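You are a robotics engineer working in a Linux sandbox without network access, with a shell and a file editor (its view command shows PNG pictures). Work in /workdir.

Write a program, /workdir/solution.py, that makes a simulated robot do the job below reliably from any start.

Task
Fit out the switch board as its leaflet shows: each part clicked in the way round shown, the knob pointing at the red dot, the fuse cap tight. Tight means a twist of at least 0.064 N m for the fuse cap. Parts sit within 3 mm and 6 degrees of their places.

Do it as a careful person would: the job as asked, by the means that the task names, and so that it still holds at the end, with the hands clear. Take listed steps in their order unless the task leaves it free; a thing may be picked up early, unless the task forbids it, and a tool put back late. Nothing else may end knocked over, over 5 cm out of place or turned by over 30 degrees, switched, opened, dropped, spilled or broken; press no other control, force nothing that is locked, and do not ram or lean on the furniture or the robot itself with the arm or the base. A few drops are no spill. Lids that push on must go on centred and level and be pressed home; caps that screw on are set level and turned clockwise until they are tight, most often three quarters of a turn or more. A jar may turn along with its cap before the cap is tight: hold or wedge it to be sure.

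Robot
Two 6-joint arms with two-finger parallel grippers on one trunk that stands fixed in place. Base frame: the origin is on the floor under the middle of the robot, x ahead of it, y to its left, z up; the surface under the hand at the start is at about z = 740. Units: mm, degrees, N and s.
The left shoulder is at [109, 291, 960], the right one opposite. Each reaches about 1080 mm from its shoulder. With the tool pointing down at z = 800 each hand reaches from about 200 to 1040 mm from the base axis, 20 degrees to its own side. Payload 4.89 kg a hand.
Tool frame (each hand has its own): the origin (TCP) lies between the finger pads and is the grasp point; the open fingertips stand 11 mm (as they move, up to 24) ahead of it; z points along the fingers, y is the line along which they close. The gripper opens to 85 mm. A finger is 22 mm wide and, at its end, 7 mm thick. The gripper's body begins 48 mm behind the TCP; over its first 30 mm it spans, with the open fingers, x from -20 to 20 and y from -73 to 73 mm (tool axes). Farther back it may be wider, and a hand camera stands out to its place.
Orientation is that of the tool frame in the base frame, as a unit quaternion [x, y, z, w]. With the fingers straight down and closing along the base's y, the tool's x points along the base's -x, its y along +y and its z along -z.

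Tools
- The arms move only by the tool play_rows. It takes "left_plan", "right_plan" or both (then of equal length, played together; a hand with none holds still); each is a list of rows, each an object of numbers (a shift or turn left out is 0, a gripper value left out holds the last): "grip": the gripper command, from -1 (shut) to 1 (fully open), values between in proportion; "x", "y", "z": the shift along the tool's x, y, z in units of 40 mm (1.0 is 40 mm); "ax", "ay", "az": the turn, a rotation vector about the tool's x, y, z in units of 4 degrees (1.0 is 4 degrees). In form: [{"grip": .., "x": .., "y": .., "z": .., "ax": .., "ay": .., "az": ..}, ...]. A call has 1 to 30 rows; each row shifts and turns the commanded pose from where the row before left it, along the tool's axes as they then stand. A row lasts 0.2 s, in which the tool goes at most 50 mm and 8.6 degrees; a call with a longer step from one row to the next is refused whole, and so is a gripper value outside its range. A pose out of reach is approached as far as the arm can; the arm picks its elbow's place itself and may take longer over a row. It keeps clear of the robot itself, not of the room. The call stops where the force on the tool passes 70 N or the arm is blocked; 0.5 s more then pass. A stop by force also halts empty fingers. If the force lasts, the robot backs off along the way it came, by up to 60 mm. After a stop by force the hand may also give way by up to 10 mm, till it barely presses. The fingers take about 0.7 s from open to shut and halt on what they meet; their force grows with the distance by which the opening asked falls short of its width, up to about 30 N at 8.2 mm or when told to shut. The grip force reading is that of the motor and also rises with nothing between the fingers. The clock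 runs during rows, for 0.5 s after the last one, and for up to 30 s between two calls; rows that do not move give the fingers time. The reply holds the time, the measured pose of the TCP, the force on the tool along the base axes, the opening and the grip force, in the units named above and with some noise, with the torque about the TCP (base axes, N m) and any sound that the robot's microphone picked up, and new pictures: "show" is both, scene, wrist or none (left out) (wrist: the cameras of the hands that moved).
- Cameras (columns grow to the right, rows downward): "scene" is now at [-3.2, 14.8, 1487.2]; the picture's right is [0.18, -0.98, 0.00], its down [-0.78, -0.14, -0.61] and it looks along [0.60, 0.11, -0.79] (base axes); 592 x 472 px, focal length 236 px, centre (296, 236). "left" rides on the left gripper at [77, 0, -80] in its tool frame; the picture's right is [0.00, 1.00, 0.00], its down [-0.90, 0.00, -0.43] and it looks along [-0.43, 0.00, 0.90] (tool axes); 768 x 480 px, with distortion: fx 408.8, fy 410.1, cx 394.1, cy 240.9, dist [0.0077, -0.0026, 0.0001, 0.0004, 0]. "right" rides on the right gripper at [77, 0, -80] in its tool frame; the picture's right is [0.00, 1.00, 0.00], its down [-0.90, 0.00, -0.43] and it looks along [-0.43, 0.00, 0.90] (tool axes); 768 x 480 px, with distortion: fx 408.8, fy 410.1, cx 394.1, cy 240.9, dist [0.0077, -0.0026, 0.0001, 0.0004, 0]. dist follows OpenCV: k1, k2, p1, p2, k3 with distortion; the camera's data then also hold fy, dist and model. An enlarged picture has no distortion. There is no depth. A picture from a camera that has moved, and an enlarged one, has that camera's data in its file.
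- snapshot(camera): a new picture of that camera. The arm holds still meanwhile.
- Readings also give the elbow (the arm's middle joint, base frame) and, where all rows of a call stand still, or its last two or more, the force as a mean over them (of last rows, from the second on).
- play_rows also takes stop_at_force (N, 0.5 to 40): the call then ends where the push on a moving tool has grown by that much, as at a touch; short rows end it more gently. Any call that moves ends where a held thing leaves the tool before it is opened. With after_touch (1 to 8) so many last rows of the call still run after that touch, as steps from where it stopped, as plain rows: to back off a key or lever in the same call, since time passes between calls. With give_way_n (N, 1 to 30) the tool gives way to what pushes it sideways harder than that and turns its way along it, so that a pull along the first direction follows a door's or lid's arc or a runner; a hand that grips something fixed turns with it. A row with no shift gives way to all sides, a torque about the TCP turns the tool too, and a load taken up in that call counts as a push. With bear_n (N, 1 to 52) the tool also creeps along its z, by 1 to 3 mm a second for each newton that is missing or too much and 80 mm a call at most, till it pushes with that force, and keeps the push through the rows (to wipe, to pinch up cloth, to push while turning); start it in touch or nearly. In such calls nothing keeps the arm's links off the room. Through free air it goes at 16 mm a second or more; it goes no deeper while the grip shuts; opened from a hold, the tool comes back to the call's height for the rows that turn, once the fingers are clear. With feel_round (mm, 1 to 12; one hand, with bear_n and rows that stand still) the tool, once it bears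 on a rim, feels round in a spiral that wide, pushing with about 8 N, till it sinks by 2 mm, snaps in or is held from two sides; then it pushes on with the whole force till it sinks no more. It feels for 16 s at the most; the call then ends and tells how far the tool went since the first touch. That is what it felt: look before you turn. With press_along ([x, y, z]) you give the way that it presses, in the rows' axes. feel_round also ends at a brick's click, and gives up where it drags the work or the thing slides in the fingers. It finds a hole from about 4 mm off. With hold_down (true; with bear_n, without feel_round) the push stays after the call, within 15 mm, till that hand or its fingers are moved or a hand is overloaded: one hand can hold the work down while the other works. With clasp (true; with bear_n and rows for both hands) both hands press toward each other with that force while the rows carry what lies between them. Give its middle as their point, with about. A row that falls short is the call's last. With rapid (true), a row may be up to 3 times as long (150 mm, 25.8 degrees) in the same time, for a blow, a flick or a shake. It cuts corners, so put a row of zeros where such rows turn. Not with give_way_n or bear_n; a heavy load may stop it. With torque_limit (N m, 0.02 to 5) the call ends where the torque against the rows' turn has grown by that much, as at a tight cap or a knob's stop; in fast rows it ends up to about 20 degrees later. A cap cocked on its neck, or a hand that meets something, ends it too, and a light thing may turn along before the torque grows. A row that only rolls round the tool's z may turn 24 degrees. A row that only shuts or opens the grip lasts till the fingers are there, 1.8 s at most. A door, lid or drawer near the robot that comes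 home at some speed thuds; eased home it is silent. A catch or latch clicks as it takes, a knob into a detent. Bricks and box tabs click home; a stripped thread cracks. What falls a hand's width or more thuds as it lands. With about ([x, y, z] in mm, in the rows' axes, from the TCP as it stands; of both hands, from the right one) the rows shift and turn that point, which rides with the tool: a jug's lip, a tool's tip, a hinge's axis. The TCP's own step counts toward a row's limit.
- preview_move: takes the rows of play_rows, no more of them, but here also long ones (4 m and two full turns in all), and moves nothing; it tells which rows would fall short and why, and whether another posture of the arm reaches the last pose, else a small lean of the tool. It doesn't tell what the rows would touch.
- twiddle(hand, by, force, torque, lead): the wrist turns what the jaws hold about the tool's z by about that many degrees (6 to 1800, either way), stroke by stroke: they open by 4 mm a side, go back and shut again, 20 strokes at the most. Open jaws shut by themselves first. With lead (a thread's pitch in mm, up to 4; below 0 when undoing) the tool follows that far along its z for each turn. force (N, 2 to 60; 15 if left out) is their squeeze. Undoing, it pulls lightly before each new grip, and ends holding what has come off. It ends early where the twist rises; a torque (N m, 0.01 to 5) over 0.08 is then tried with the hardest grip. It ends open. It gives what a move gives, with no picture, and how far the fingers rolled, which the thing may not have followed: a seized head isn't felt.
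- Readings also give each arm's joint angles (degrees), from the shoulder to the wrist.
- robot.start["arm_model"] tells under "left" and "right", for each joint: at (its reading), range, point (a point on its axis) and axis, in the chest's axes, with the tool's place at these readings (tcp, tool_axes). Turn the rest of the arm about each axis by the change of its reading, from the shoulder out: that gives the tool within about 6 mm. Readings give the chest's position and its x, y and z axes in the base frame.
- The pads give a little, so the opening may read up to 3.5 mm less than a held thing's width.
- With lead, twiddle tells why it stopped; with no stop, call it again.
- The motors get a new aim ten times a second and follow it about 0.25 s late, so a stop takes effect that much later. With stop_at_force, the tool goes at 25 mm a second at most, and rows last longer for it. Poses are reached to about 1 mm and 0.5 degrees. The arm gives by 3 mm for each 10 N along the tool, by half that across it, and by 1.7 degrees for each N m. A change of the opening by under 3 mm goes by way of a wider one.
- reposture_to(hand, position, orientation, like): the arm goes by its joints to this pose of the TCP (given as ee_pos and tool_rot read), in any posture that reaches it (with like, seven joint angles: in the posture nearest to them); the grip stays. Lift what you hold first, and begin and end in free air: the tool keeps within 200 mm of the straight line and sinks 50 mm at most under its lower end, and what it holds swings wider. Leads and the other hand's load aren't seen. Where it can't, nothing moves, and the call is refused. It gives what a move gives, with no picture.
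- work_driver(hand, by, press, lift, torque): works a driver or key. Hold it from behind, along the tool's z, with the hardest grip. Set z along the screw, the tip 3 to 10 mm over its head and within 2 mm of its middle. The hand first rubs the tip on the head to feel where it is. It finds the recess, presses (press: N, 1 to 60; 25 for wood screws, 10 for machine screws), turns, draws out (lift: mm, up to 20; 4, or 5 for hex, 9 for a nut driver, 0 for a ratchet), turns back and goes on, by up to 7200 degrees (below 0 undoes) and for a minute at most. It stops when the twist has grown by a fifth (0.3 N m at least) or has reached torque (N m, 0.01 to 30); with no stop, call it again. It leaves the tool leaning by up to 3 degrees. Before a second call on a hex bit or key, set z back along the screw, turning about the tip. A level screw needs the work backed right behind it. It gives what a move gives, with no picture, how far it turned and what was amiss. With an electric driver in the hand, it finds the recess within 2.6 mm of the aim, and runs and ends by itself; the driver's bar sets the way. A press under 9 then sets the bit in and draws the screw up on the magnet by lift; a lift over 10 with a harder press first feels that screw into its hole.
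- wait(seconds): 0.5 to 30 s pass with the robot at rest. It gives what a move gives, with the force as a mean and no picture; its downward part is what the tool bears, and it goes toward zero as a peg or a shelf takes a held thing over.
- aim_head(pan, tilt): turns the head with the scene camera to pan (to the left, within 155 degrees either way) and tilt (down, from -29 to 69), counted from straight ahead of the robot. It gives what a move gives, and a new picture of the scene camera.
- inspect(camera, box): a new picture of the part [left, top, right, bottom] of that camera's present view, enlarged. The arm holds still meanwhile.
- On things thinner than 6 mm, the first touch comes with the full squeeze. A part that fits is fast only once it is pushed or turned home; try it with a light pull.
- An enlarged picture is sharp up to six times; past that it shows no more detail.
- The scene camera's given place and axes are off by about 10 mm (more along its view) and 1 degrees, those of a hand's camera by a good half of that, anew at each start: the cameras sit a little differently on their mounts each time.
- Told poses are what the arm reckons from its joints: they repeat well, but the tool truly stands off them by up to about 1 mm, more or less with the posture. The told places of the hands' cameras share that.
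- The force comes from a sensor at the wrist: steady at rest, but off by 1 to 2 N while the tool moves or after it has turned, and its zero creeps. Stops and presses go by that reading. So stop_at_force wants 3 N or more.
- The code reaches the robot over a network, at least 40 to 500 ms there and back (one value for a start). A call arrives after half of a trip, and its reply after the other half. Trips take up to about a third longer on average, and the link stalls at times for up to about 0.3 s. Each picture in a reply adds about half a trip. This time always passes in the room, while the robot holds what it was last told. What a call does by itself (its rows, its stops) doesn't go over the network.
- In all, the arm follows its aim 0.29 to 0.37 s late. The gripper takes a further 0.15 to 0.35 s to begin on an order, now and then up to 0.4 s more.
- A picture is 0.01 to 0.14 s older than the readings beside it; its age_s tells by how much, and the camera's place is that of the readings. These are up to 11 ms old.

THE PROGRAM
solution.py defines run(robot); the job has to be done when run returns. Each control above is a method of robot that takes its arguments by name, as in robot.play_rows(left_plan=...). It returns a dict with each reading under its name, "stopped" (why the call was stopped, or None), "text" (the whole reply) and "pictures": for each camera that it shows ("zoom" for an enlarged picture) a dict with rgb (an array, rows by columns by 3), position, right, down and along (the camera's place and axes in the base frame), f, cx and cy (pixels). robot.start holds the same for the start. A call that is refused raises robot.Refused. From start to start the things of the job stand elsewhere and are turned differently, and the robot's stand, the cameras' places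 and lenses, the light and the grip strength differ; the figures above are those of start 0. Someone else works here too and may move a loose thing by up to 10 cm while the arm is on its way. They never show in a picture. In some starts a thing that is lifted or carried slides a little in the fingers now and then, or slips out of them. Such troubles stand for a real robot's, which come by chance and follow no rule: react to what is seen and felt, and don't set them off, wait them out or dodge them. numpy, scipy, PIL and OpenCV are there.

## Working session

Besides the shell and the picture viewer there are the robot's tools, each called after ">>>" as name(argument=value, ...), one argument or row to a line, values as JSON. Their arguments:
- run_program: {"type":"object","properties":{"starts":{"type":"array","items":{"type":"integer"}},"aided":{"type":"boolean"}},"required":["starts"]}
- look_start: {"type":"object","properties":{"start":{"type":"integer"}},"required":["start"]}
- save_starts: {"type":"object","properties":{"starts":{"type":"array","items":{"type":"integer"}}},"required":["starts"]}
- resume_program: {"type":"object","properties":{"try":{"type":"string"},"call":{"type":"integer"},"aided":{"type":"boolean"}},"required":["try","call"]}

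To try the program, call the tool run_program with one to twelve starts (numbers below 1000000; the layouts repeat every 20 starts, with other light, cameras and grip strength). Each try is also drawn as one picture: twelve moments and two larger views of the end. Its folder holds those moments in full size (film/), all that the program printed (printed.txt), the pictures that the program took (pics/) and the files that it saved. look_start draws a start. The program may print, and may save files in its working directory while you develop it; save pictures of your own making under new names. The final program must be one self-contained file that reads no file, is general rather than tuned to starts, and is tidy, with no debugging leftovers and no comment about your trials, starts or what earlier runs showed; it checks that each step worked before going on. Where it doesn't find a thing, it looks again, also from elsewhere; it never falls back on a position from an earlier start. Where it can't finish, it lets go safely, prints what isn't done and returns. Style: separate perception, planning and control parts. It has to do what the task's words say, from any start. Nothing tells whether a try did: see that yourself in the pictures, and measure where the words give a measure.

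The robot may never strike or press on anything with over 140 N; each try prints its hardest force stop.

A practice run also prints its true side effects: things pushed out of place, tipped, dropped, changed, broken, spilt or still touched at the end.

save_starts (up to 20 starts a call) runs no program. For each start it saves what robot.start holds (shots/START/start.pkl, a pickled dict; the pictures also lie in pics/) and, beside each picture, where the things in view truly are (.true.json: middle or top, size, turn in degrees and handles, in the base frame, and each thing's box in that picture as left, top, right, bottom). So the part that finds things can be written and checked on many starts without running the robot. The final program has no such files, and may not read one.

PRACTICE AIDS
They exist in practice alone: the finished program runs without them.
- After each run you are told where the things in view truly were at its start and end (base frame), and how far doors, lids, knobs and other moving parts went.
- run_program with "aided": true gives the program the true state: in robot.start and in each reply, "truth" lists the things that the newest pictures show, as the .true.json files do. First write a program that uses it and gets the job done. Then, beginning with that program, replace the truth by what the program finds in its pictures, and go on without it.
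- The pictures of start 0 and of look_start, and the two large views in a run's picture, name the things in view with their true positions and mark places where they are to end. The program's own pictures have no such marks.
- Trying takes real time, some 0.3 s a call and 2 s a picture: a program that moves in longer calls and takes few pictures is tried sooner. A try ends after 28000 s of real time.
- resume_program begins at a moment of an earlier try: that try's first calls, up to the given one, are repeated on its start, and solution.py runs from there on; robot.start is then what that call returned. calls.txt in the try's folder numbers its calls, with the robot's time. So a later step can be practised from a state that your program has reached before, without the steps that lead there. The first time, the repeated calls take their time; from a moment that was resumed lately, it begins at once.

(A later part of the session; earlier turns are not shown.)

>>> run_program(
  starts=[0],
  aided=true,
)

```text
start 0: the program ran to its end; ended at 4 s after 3 calls; force stops 0; side effects: none; picture: runs/002_start0/film.png
truly, at the start (base frame, mm): mounting panel middle [549.0, 69.0, 768.0], turned 174.0 degrees; white fuse middle [533.0, -225.0, 760.0], turned -90.0 degrees; light switch middle [569.0, 417.0, 762.0], turned -11.0 degrees; light switch middle [540.0, 313.0, 762.0], turned -90.0 degrees; light switch middle [735.0, 386.0, 762.0], turned 146.0 degrees; light switch middle [710.0, 238.0, 762.0], turned 107.0 degrees; fan regulator middle [425.0, 458.0, 760.0], turned 179.0 degrees; fuse holder middle [593.0, 253.0, 763.0], turned -78.0 degrees; indicator lamp middle [402.0, 224.0, 757.0], turned 73.0 degrees; power switch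 middle [600.0, 309.0, 762.0], turned -15.0 degrees; socket module middle [717.0, 489.0, 756.0], turned -84.0 degrees; blank module middle [383.0, 313.0, 756.0], turned 165.0 degrees; fuse cap middle [530.0, -336.0, 753.0], turned -171.0 degrees; face plate middle [706.0, -277.0, 760.0], turned -84.0 degrees; regulator knob middle [428.0, -148.0, 747.0], turned -143.0 degrees; green duster middle [548.0, 604.0, 753.0], its own corners [[502.0, 544.0, 746.0], [515.0, 552.0, 753.0], [489.0, 569.0, 747.0], [545.0, 537.0, 753.0]], 29% lying open
truly, at the end (base frame, mm): mounting panel middle [549.0, 69.0, 768.0], turned 174.0 degrees; white fuse middle [533.0, -225.0, 760.0], turned -90.0 degrees; light switch middle [569.0, 417.0, 762.0], turned -11.0 degrees; light switch middle [540.0, 313.0, 762.0], turned -90.0 degrees; light switch middle [735.0, 386.0, 762.0], turned 146.0 degrees; light switch middle [710.0, 238.0, 762.0], turned 107.0 degrees; fan regulator middle [425.0, 458.0, 760.0], turned 179.0 degrees; fuse holder middle [593.0, 253.0, 763.0], turned -78.0 degrees; indicator lamp middle [402.0, 224.0, 757.0], turned 73.0 degrees; power switch middle [600.0, 309.0, 762.0], turned -15.0 degrees; socket module middle [717.0, 489.0, 756.0], turned -84.0 degrees; blank module middle [383.0, 313.0, 756.0], turned 165.0 degrees; fuse cap middle [530.0, -336.0, 753.0], turned -171.0 degrees; face plate middle [706.0, -277.0, 760.0], turned -84.0 degrees; regulator knob middle [428.0, -148.0, 747.0], turned -143.0 degrees; yellow cloth middle [568.0, -502.0, 759.0], its own corners [[665.0, -576.0, 741.0], [621.0, -481.0, 741.0], [455.0, -411.0, 741.0], [594.0, -498.0, 787.0]], 27% lying open
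['Refused', 'start']
time_s: 2.3
left_ee_pos: [537.7, 456.9, 1071.0]
left_tool_rot: [0.0, 1.0, 0.0, 0.0]
left_contact_force: [0.2, -0.5, 0.1]
left_ft_torque: [0.05, 0.05, 0.0]
left_opening: 85.0
left_finger_force: 0.1
left_joint angles: [-20.6, -3.4, 0.0, 103.9, 100.5, 90.0, -20.6]
left_elbow: [39.1, 404.1, 1384.1]
right_ee_pos: [520.2, -379.8, 1050.3]
right_tool_rot: [0.0, 1.0, 0.002, 0.001]
right_contact_force: [-0.1, 0.3, 0.7]
right_ft_torque: [-0.05, 0.0, 0.01]
right_opening: 85.0
right_finger_force: 0.0
right_joint angles: [-12.0, -5.4, 0.0, 108.8, 103.4, 89.8, -12.1]
right_elbow: [23.0, -405.0, 1382.8]
right joints allow a turn about the tool's z of: [180.0, -160.0]
chest position: [-0.2, -0.1, 960.1]
chest axes: [[1.0, -0.0001, 0.0001], [0.0001, 1.0, 0.0], [-0.0001, 0.0, 1.0]]
head pan, tilt: [10.1, 52.2]
time_s: 3.7
left_ee_pos: [537.9, 456.8, 1071.0]
left_tool_rot: [0.0, 1.0, 0.0, 0.0]
left_contact_force: [0.2, -0.2, -0.3]
left_ft_torque: [0.02, 0.04, 0.0]
left_opening: 85.0
left_finger_force: 0.0
left_joint angles: [-20.6, -3.4, 0.0, 103.9, 100.5, 90.0, -20.6]
left_elbow: [38.9, 405.0, 1384.0]
right_ee_pos: [520.2, -379.7, 1050.0]
right_tool_rot: [0.0, 1.0, 0.0, 0.0]
right_contact_force: [0.1, 0.4, 0.5]
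right_ft_torque: [-0.07, 0.03, 0.02]
right_opening: 85.0
right_finger_force: 0.1
right_joint angles: [-11.9, -5.3, 0.0, 108.8, 103.5, 90.0, -11.9]
right_elbow: [23.0, -405.0, 1382.8]
chest position: [-0.1, -0.1, 960.1]
chest axes: [[1.0, 0.0, 0.0], [0.0, 1.0, 0.0], [0.0, 0.0, 1.0]]
head pan, tilt: [1.9, 32.9]
4.54 times; it has an f, cx and cy of its own {'position': array([  15.8,    3.5, 1518.8]), 'right': array([ 0.0338, -0.9994,  0.    ]), 'down': array([-0.5433, -0.0184, -0.8393]), 'along': array([ 0.8389,  0.0284, -0.5436]), 'f': 1068.9, 'cx': 314.2, 'cy': 172.5, 'age_s': 0.048} (472, 592, 3) dict_keys(['stopped', 'text', '4.54 times; it has an f, cx and cy of its own', 'truth', 'pictures'])
```

```bash
cd /workdir; ls -R runs/002_start0 | head -50; cat runs/002_start0/calls.txt
```

```text
runs/002_start0:
calls.txt
film
film.png
pics
printed.txt
solution.py

runs/002_start0/film:
00_0s.png
01_0s.png
02_0s.png
03_4s.png
04_4s.png
05_4s.png
06_4s.png
07_4s.png
08_4s.png
09_4s.png
10_4s.png
11_4s.png

runs/002_start0/pics:
000_left.json
000_left.png
000_right.json
000_right.png
000_scene.json
000_scene.png
002_scene.json
002_scene.png
003_zoom.json
003_zoom.png
1 2.3 s play_rows
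2 3.7 s aim_head
3 3.9 s inspect
```

View /workdir/runs/002_start0/pics/003_zoom.png

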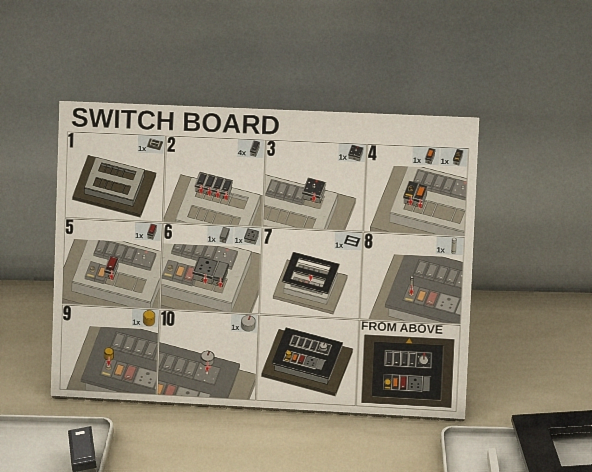

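View /workdir/runs/002_start0/film.png

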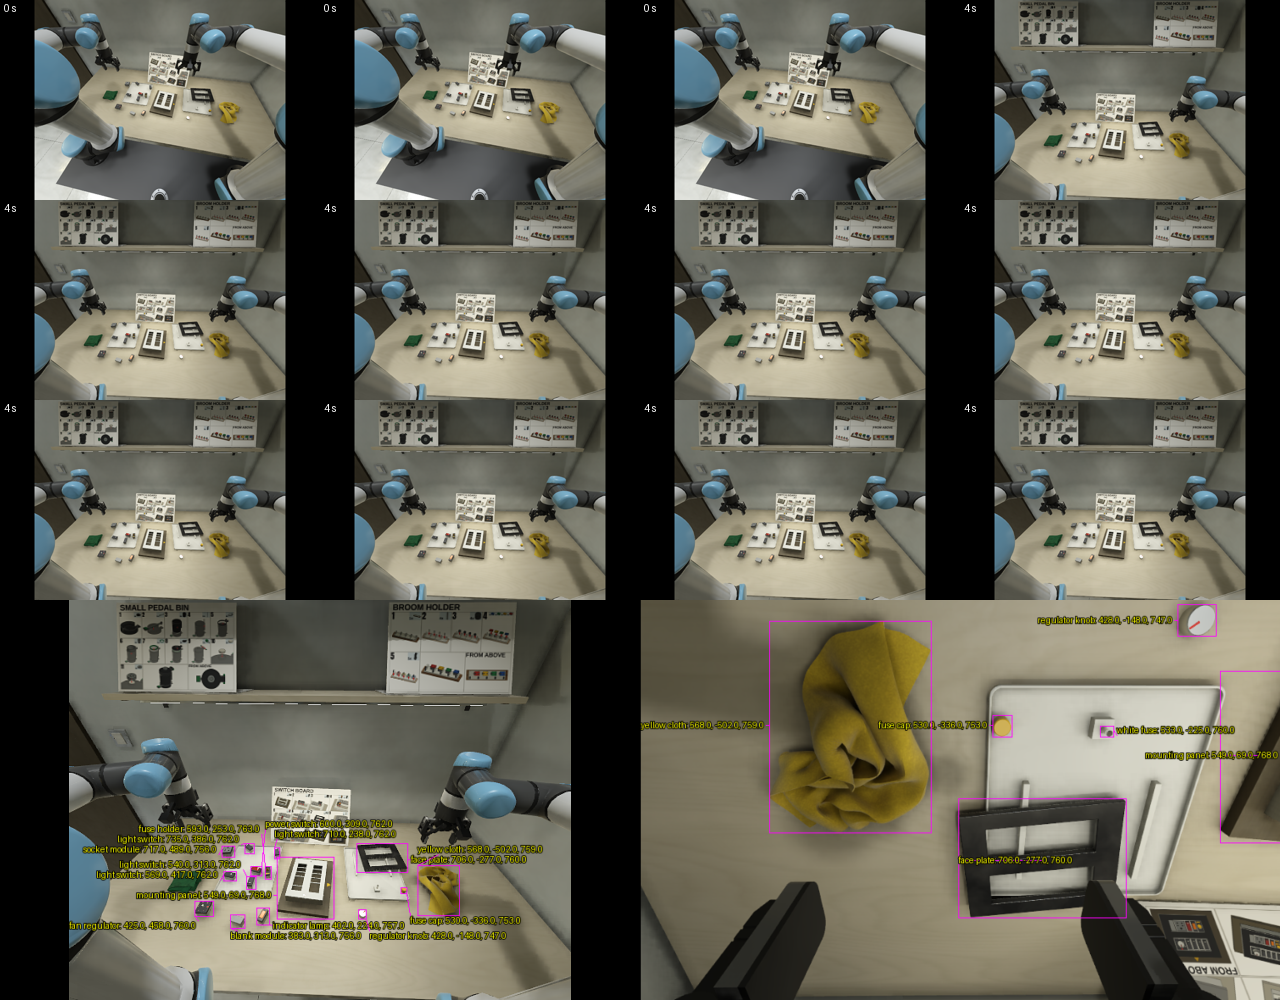

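```bash
cd /workdir; grep leaflet dev/sum.txt; cat > dev/lib0.py <<'E'
import numpy as np, pickle, cv2
from scipy.spatial.transform import Rotation as Rot
DOWN=Rot.from_quat([0,1,0,0])
def yawR(d): return Rot.from_euler('z',d,degrees=True)*DOWN
def rows_to(p0,R0,p1,R1,grip=None,step=45,rstep=8):
    p0=np.array(p0,float);p1=np.array(p1,float)
    rv=(R0.inv()*R1).as_rotvec()
    n=max(1,int(np.ceil(max(np.linalg.norm(p1-p0)/step,np.degrees(np.linalg.norm(rv))/rstep))))
    rows=[];R=R0
    for i in range(n):
        d=R.inv().apply((p1-p0)/n)/40; a=np.degrees(rv)/n/4
        rows.append(dict(x=d[0],y=d[1],z=d[2],ax=a[0],ay=a[1],az=a[2]))
        if grip is not None: rows[-1]['grip']=grip
        R=R*Rot.from_rotvec(rv/n)
    return [{k:float(v) for k,v in r.items()} for r in rows]
class B:
    def __init__(s,robot): s.robot=robot; s.r=robot.start
    def p(s,h): return np.array(s.r[h+'_ee_pos'])
    def R(s,h): return Rot.from_quat(s.r[h+'_tool_rot'])
    def play(s,h,rows,**k):
        for i in range(0,len(rows),30):
            s.r=s.robot.play_rows(**{h+'_plan':rows[i:i+30]},**k)
            if s.r['stopped']: print('STOP',s.r['stopped']); break
        return s.r
    def go(s,h,p,R=None,grip=None,step=45,**k):
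        return s.play(h,rows_to(s.p(h),s.R(h),p,R if R is not None else s.R(h),grip,step),**k)
    def snap(s,h):
        r=s.robot.snapshot(camera=h); s.truth=r.get('truth'); return r['pictures'][h]
    def zoom(s,h,pic,P,z):
        u,v=proj(pic,P); H,W=pic['rgb'].shape[:2]; w=W/z/2;hh=H/z/2
        u=np.clip(u,w,W-w);v=np.clip(v,hh,H-hh)
        return s.robot.inspect(camera=h,box=[int(u-w),int(v-hh),int(u-w)+int(2*w),int(v-hh)+int(2*hh)])['pictures']['zoom']
    def log(s,h,tag=''):
        r=s.r
        known=('time_s','left_','right_','chest','head pan')
        ex=[l for l in r['text'].split('\n') if not l.startswith(known)]
        print(tag,'t',r['time_s'],r[h+'_ee_pos'],np.round((s.R(h)*DOWN.inv()).as_euler('xyz',degrees=True),1),'F',r[h+'_contact_force'],'T',r[h+'_ft_torque'],'op',r[h+'_opening'],r[h+'_finger_force'],ex)
def proj(pic,P):
    c=np.array(P,float)-pic['position']
    return pic['cx']+pic['f']*c@pic['right']/(c@pic['along']),pic['cy']+pic['f']*c@pic['down']/(c@pic['along'])
def save(name,pic,flip=False):
    im=pic['rgb'][:,:,::-1]
    cv2.imwrite(name,im[::-1,::-1] if flip else im)
def g(mm): return float(np.clip(mm/85*2-1,-1,1))
E
cat dev/lib0.py - > solution.py <<'E'
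def run(robot):
    b=B(robot)
    t=[t for t in robot.start['truth'] if 'fuse'==t['name'][-4:]][0]
    c=np.array([t['centre'][0]+280,t['centre'][1]+275,873.])
    R=Rot.from_euler('y',-45,degrees=True)*DOWN
    cam=c+[-300,0,150]
    b.go('right',cam-R.apply([77,0,-80]),R); b.log('right')
    pic=b.snap('right'); save('all.png',pic,True)
    for i,z in enumerate([930,858,785]):
        for j,y in enumerate([140,47,-47,-140]):
            save(f'l{i}{j}.png',b.zoom('right',pic,[c[0]+(z-873)*.3,c[1]+y,z],3.6),True)
E
```

```text
   switch board leaflet [882, -18, 873] [420, 193, 265] -90.0 0 [740.0, 1005.0]
```

>>> run_program(
  starts=[0],
  aided=true,
)

```text
start 0: the program ran to its end; ended at 5 s after 14 calls; force stops 0; side effects: none; picture: runs/003_start0/film.png
truly, at the start (base frame, mm): mounting panel middle [549.0, 69.0, 768.0], turned 174.0 degrees; white fuse middle [533.0, -225.0, 760.0], turned -90.0 degrees; light switch middle [569.0, 417.0, 762.0], turned -11.0 degrees; light switch middle [540.0, 313.0, 762.0], turned -90.0 degrees; light switch middle [735.0, 386.0, 762.0], turned 146.0 degrees; light switch middle [710.0, 238.0, 762.0], turned 107.0 degrees; fan regulator middle [425.0, 458.0, 760.0], turned 179.0 degrees; fuse holder middle [593.0, 253.0, 763.0], turned -78.0 degrees; indicator lamp middle [402.0, 224.0, 757.0], turned 73.0 degrees; power switch middle [600.0, 309.0, 762.0], turned -15.0 degrees; socket module middle [717.0, 489.0, 756.0], turned -84.0 degrees; blank module middle [383.0, 313.0, 756.0], turned 165.0 degrees; fuse cap middle [530.0, -336.0, 753.0], turned -171.0 degrees; face plate middle [706.0, -277.0, 760.0], turned -84.0 degrees; regulator knob middle [428.0, -148.0, 747.0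], turned -143.0 degrees; green duster middle [548.0, 604.0, 753.0], its own corners [[502.0, 544.0, 746.0], [515.0, 552.0, 753.0], [489.0, 569.0, 747.0], [545.0, 537.0, 753.0]], 29% lying open
truly, at the end (base frame, mm): mounting panel middle [549.0, 69.0, 768.0], turned 174.0 degrees; light switch middle [569.0, 417.0, 762.0], turned -11.0 degrees; light switch middle [540.0, 313.0, 762.0], turned -90.0 degrees; light switch middle [735.0, 386.0, 762.0], turned 146.0 degrees; light switch middle [710.0, 238.0, 762.0], turned 107.0 degrees; fan regulator middle [425.0, 458.0, 760.0], turned 179.0 degrees; fuse holder middle [593.0, 253.0, 763.0], turned -78.0 degrees; indicator lamp middle [402.0, 224.0, 757.0], turned 73.0 degrees; power switch middle [600.0, 309.0, 762.0], turned -15.0 degrees; socket module middle [717.0, 489.0, 756.0], turned -84.0 degrees; blank module middle [383.0, 313.0, 756.0], turned 165.0 degrees; fuse cap middle [530.0, -336.0, 753.0], turned -171.0 degrees; face plate middle [706.0, -277.0, 760.0], turned -84.0 degrees; regulator knob middle [428.0, -148.0, 747.0], turned -143.0 degrees; switch board leaflet middle [890.0, 79.0, 873.0], turned -93.0 degrees; green duster middle [548.0, 604.0, 753.0], its own corners [[502.0, 544.0, 746.0], [515.0, 552.0, 753.0], [489.0, 569.0, 747.0], [545.0, 537.0, 753.0]], 29% lying open
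 t 1.9 [623.5, 49.9, 1021.4] [ -0.  -45.   -0.2] F [1.2, -1.3, 0.8] T [0.14, 0.2, 0.14] op 85.0 0.2 ["right joints allow a turn about the tool's z of: [140.0, -200.0]"]
```

```bash
cd /workdir; ls runs/003_start0; cat > dev/mos.py <<'E'
import sys,cv2,numpy as np
# usage: mos.py out cols scale files...
out,cols,sc=sys.argv[1],int(sys.argv[2]),float(sys.argv[3])
fs=sys.argv[4:]
ims=[cv2.imread(f) for f in fs]
ims=[cv2.resize(i,None,fx=sc,fy=sc,interpolation=cv2.INTER_AREA if sc<1 else cv2.INTER_CUBIC) for i in ims]
H=max(i.shape[0] for i in ims);W=max(i.shape[1] for i in ims)
rows=-(-len(ims)//cols)
M=np.zeros((rows*H,cols*W,3),np.uint8)
for k,i in enumerate(ims):
    cv2.putText(i,fs[k].split('/')[-1][:-4],(3,12),0,0.42,(0,255,255),1)
    M[k//cols*H:k//cols*H+i.shape[0],k%cols*W:k%cols*W+i.shape[1]]=i
cv2.imwrite(out,M)
E
python3 dev/mos.py dev/m.png 3 0.75 runs/003_start0/l??.png
```

```text
all.png
calls.txt
film
film.png
l00.png
l01.png
l02.png
l03.png
l10.png
l11.png
l12.png
l13.png
l20.png
l21.png
l22.png
l23.png
pics
printed.txt
solution.py
```

View /workdir/dev/m.png

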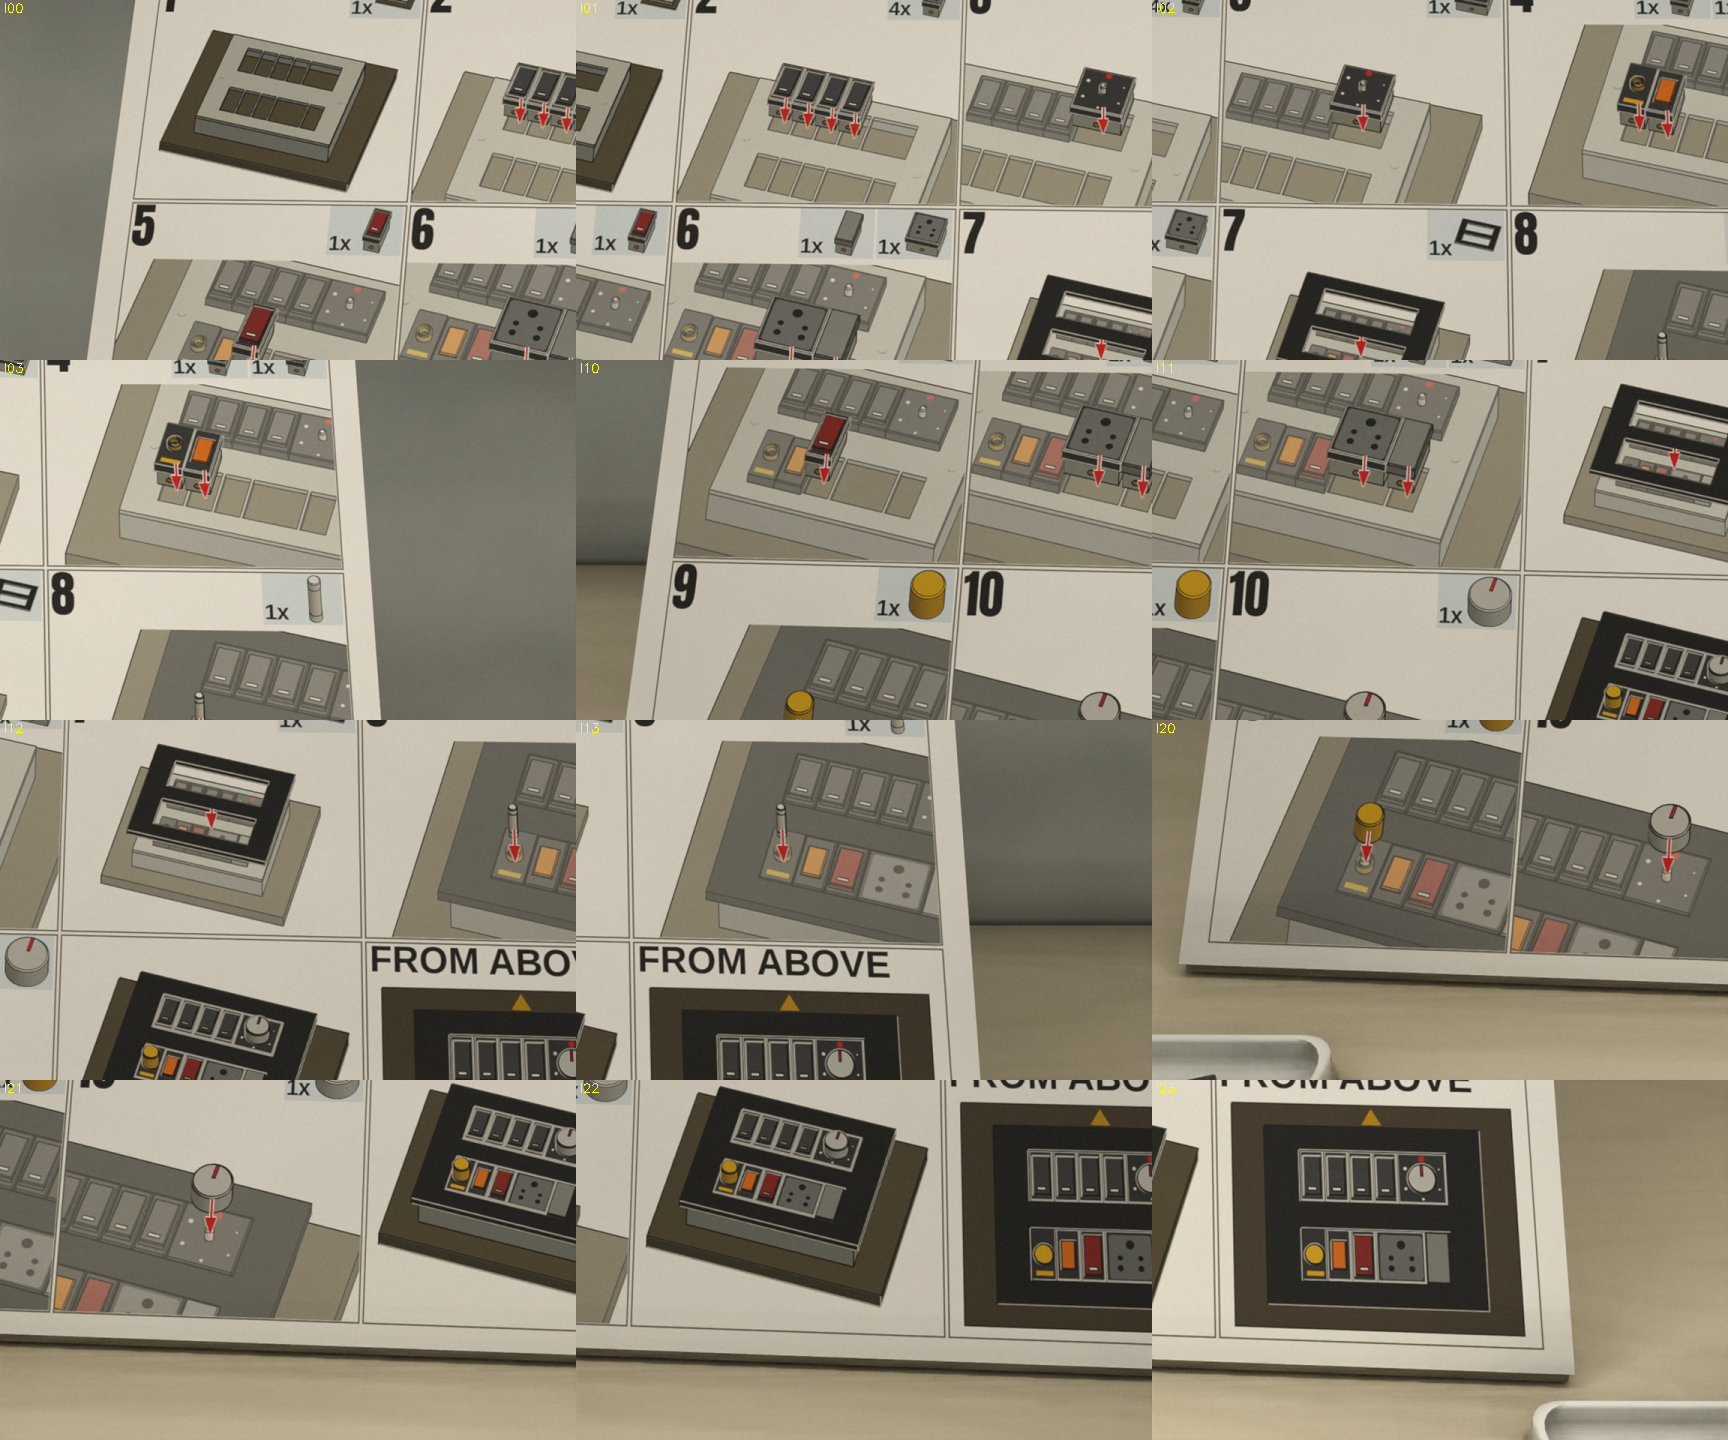

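```bash
cd /workdir; cat dev/lib0.py - > solution.py <<'E'
def run(robot):
    b=B(robot)
    T=robot.start['truth']
    done=set()
    for t in T:
        n=t['name']
        if n in done or 'size' not in t or 'tray' in n: continue
        done.add(n)
        h='left' if t['centre'][1]>100 else 'right'
        c=np.array(t['centre']); top=np.array([c[0],c[1],t['foot_top_z'][1]])
        big=max(t['size'])>100
        # straight from above
        R=Rot.from_euler('y',25.5,degrees=True)*DOWN
        cam=top+[0,0,260 if big else 170]
        b.go(h,b.p(h)*[1,1,0]+[0,0,950])
        b.go(h,cam-R.apply([77,0,-80]),R); b.log(h,n)
        pic=b.snap(h); z=b.zoom(h,pic,top,1.0 if big else 3); save(n.replace(' ','_')+'_top.png',z)
        D={'top':z,'t':t}
        for k,yaw in enumerate((0,60) if h=='right' else (0,-60)):
            R=Rot.from_euler('z',yaw,degrees=True)*Rot.from_euler('y',-35,degrees=True)*DOWN
            al=R.apply([-.43,0,.903])
            cam=c-al*(260 if big else 200)
            b.go(h,b.p(h)*[1,1,0]+[0,0,920])
            b.go(h,(cam-R.apply([77,0,-80]))*[1,1,0]+[0,0,920],R)
            b.go(h,cam-R.apply([77,0,-80]),R); b.log(h,n)
            pic=b.snap(h); z=b.zoom(h,pic,c,1.5 if big else 3.5); save(n.replace(' ','_')+'_u%d.png'%k,z,True)
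            D[k]=z
        pickle.dump(D,open(n.replace(' ','_')+'.pkl','wb'))
E
```

```text
(no output)
```

>>> run_program(
  starts=[0],
  aided=true,
)

```text
start 0: the program ran to its end; ended at 171 s after 168 calls; force stops 0; side effects: none; picture: runs/004_start0/film.png
truly, at the start (base frame, mm): mounting panel middle [549.0, 69.0, 768.0], turned 174.0 degrees; white fuse middle [533.0, -225.0, 760.0], turned -90.0 degrees; light switch middle [569.0, 417.0, 762.0], turned -11.0 degrees; light switch middle [540.0, 313.0, 762.0], turned -90.0 degrees; light switch middle [735.0, 386.0, 762.0], turned 146.0 degrees; light switch middle [710.0, 238.0, 762.0], turned 107.0 degrees; fan regulator middle [425.0, 458.0, 760.0], turned 179.0 degrees; fuse holder middle [593.0, 253.0, 763.0], turned -78.0 degrees; indicator lamp middle [402.0, 224.0, 757.0], turned 73.0 degrees; power switch middle [600.0, 309.0, 762.0], turned -15.0 degrees; socket module middle [717.0, 489.0, 756.0], turned -84.0 degrees; blank module middle [383.0, 313.0, 756.0], turned 165.0 degrees; fuse cap middle [530.0, -336.0, 753.0], turned -171.0 degrees; face plate middle [706.0, -277.0, 760.0], turned -84.0 degrees; regulator knob middle [428.0, -148.0, 747.0], turned -143.0 degrees; green duster middle [548.0, 604.0, 753.0], its own corners [[502.0, 544.0, 746.0], [515.0, 552.0, 753.0], [489.0, 569.0, 747.0], [545.0, 537.0, 753.0]], 29% lying open
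truly, at the end (base frame, mm): mounting panel middle [549.0, 69.0, 768.0], turned 174.0 degrees; white fuse middle [533.0, -225.0, 760.0], turned -90.0 degrees; light switch middle [569.0, 417.0, 762.0], turned -11.0 degrees; light switch middle [540.0, 313.0, 762.0], turned -90.0 degrees; light switch middle [735.0, 386.0, 762.0], turned 146.0 degrees; light switch middle [710.0, 238.0, 762.0], turned 107.0 degrees; fan regulator middle [425.0, 458.0, 760.0], turned 179.0 degrees; fuse holder middle [593.0, 253.0, 763.0], turned -78.0 degrees; indicator lamp middle [402.0, 224.0, 757.0], turned 73.0 degrees; power switch middle [600.0, 309.0, 762.0], turned -15.0 degrees; socket module middle [717.0, 489.0, 756.0], turned -84.0 degrees; blank module middle [383.0, 313.0, 756.0], turned 165.0 degrees; face plate middle [706.0, -277.0, 760.0], turned -84.0 degrees; regulator knob middle [428.0, -148.0, 747.0], turned -143.0 degrees; white parts tray middle [628.0, -225.0, 749.0], turned -90.0 degrees; white parts tray middle [628.0, 340.0, 747.0], turned -90.0 degrees
, -270.0]"]
blank module t 117.1 [415.9, 314.1, 837.9] [ 0.  25.4 -0.5] F [-0.5, 0.5, 0.4] T [0.01, -0.11, 0.04] op 85.0 0.0 ["left joints allow a turn about the tool's z of: [170.0, -170.0]"]
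blank module t 121.9 [336.5, 313.3, 920.4] [ -0.  -23.7  -0.3] F [0.8, -1.1, -0.7] T [0.1, 0.08, 0.08] op 85.0 0.0 ["left hand out of reach, approached as far as the arm can: row 1 (row 1: the arm would meet the robot's body; short by 45.0 mm and 6.0 degrees)", "left joints allow a turn about the tool's z of: [160.0, -180.0]"]
blank module t 125.1 [336.4, 314.5, 920.4] [  0.2 -24.1  -0.9] F [0.9, -0.6, -0.6] T [0.04, 0.1, 0.04] op 85.0 0.0 ["left hand out of reach, approached as far as the arm can: row 1 (row 1: the arm would meet the robot's body; short by 13.0 mm and 8.0 degrees)", "left joints allow a turn about the tool's z of: [160.0, -180.0]"]
fuse cap t 129.8 [565.0, -335.8, 826.5] [-0.2 25.5 -0.2] F [-1.2, 0.6, 0.7] T [-0.07, -0.22, 0.03] op 85.0 0.0 ["right joints allow a turn about the tool's z of: [180.0, -170.0]"]
fuse cap t 135.3 [463.8, -336.0, 830.8] [ -0.1 -34.7   0. ] F [0.7, -1.1, 1.5] T [0.15, 0.21, 0.11] op 85.0 0.0 ["right joints allow a turn about the tool's z of: [180.0, -160.0]"]
fuse cap t 140.4 [497.7, -392.2, 830.1] [  0.3 -35.1  59.9] F [-0.2, -1.4, 1.6] T [0.07, 0.15, 0.02] op 85.0 0.0 ["right joints allow a turn about the tool's z of: [270.0, -80.0]"]
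face plate t 145.1 [741.5, -276.5, 920.4] [ 0.  25.4  0. ] F [-1.2, 0.9, 0.4] T [-0.11, -0.21, 0.06] op 85.0 0.0 ["right joints allow a turn about the tool's z of: [170.0, -170.0]"]
face plate t 150.0 [589.5, -277.6, 867.2] [ -0.  -35.2   0.1] F [0.3, -1.4, 1.0] T [0.16, 0.12, 0.14] op 85.0 0.1 ["right joints allow a turn about the tool's z of: [170.0, -170.0]"]
face plate t 155.1 [648.1, -378.6, 866.8] [  0.3 -34.8  59.8] F [-0.2, -1.1, 1.6] T [0.07, 0.14, 0.04] op 85.0 0.0 ["right joints allow a turn about the tool's z of: [250.0, -90.0]"]
regulator knob t 159.6 [461.8, -147.6, 819.4] [-0.3 25.5 -0.2] F [-1.1, 1.5, 0.3] T [-0.18, -0.2, 0.09] op 85.0 0.0 ["right joints allow a turn about the tool's z of: [160.0, -180.0]"]
regulator knob t 165.0 [362.4, -148.2, 823.9] [  0.3 -34.6  -0.1] F [1.2, -0.9, 1.0] T [0.11, 0.25, 0.1] op 85.0 0.1 ["right joints allow a turn about the tool's z of: [140.0, -200.0]"]
regulator knob t 170.5 [395.9, -204.9, 823.7] [ -0.1 -34.9  60.1] F [-0.5, -1.2, 1.9] T [0.06, 0.09, 0.02] op 85.0 0.0 ["right joints allow a turn about the tool's z of: [240.0, -110.0]"]
```

```bash
cd /workdir; d=runs/004_start0; python3 dev/mos.py dev/m.png 3 0.8 $d/light*png $d/fan*png $d/fuse_h*png $d/indi*png $d/socket*png;  python3 dev/mos.py dev/m2.png 3 0.8 $d/mount*png $d/white*png $d/fuse_c*png $d/face*png $d/regulator*png
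```

```text
(no output)
```

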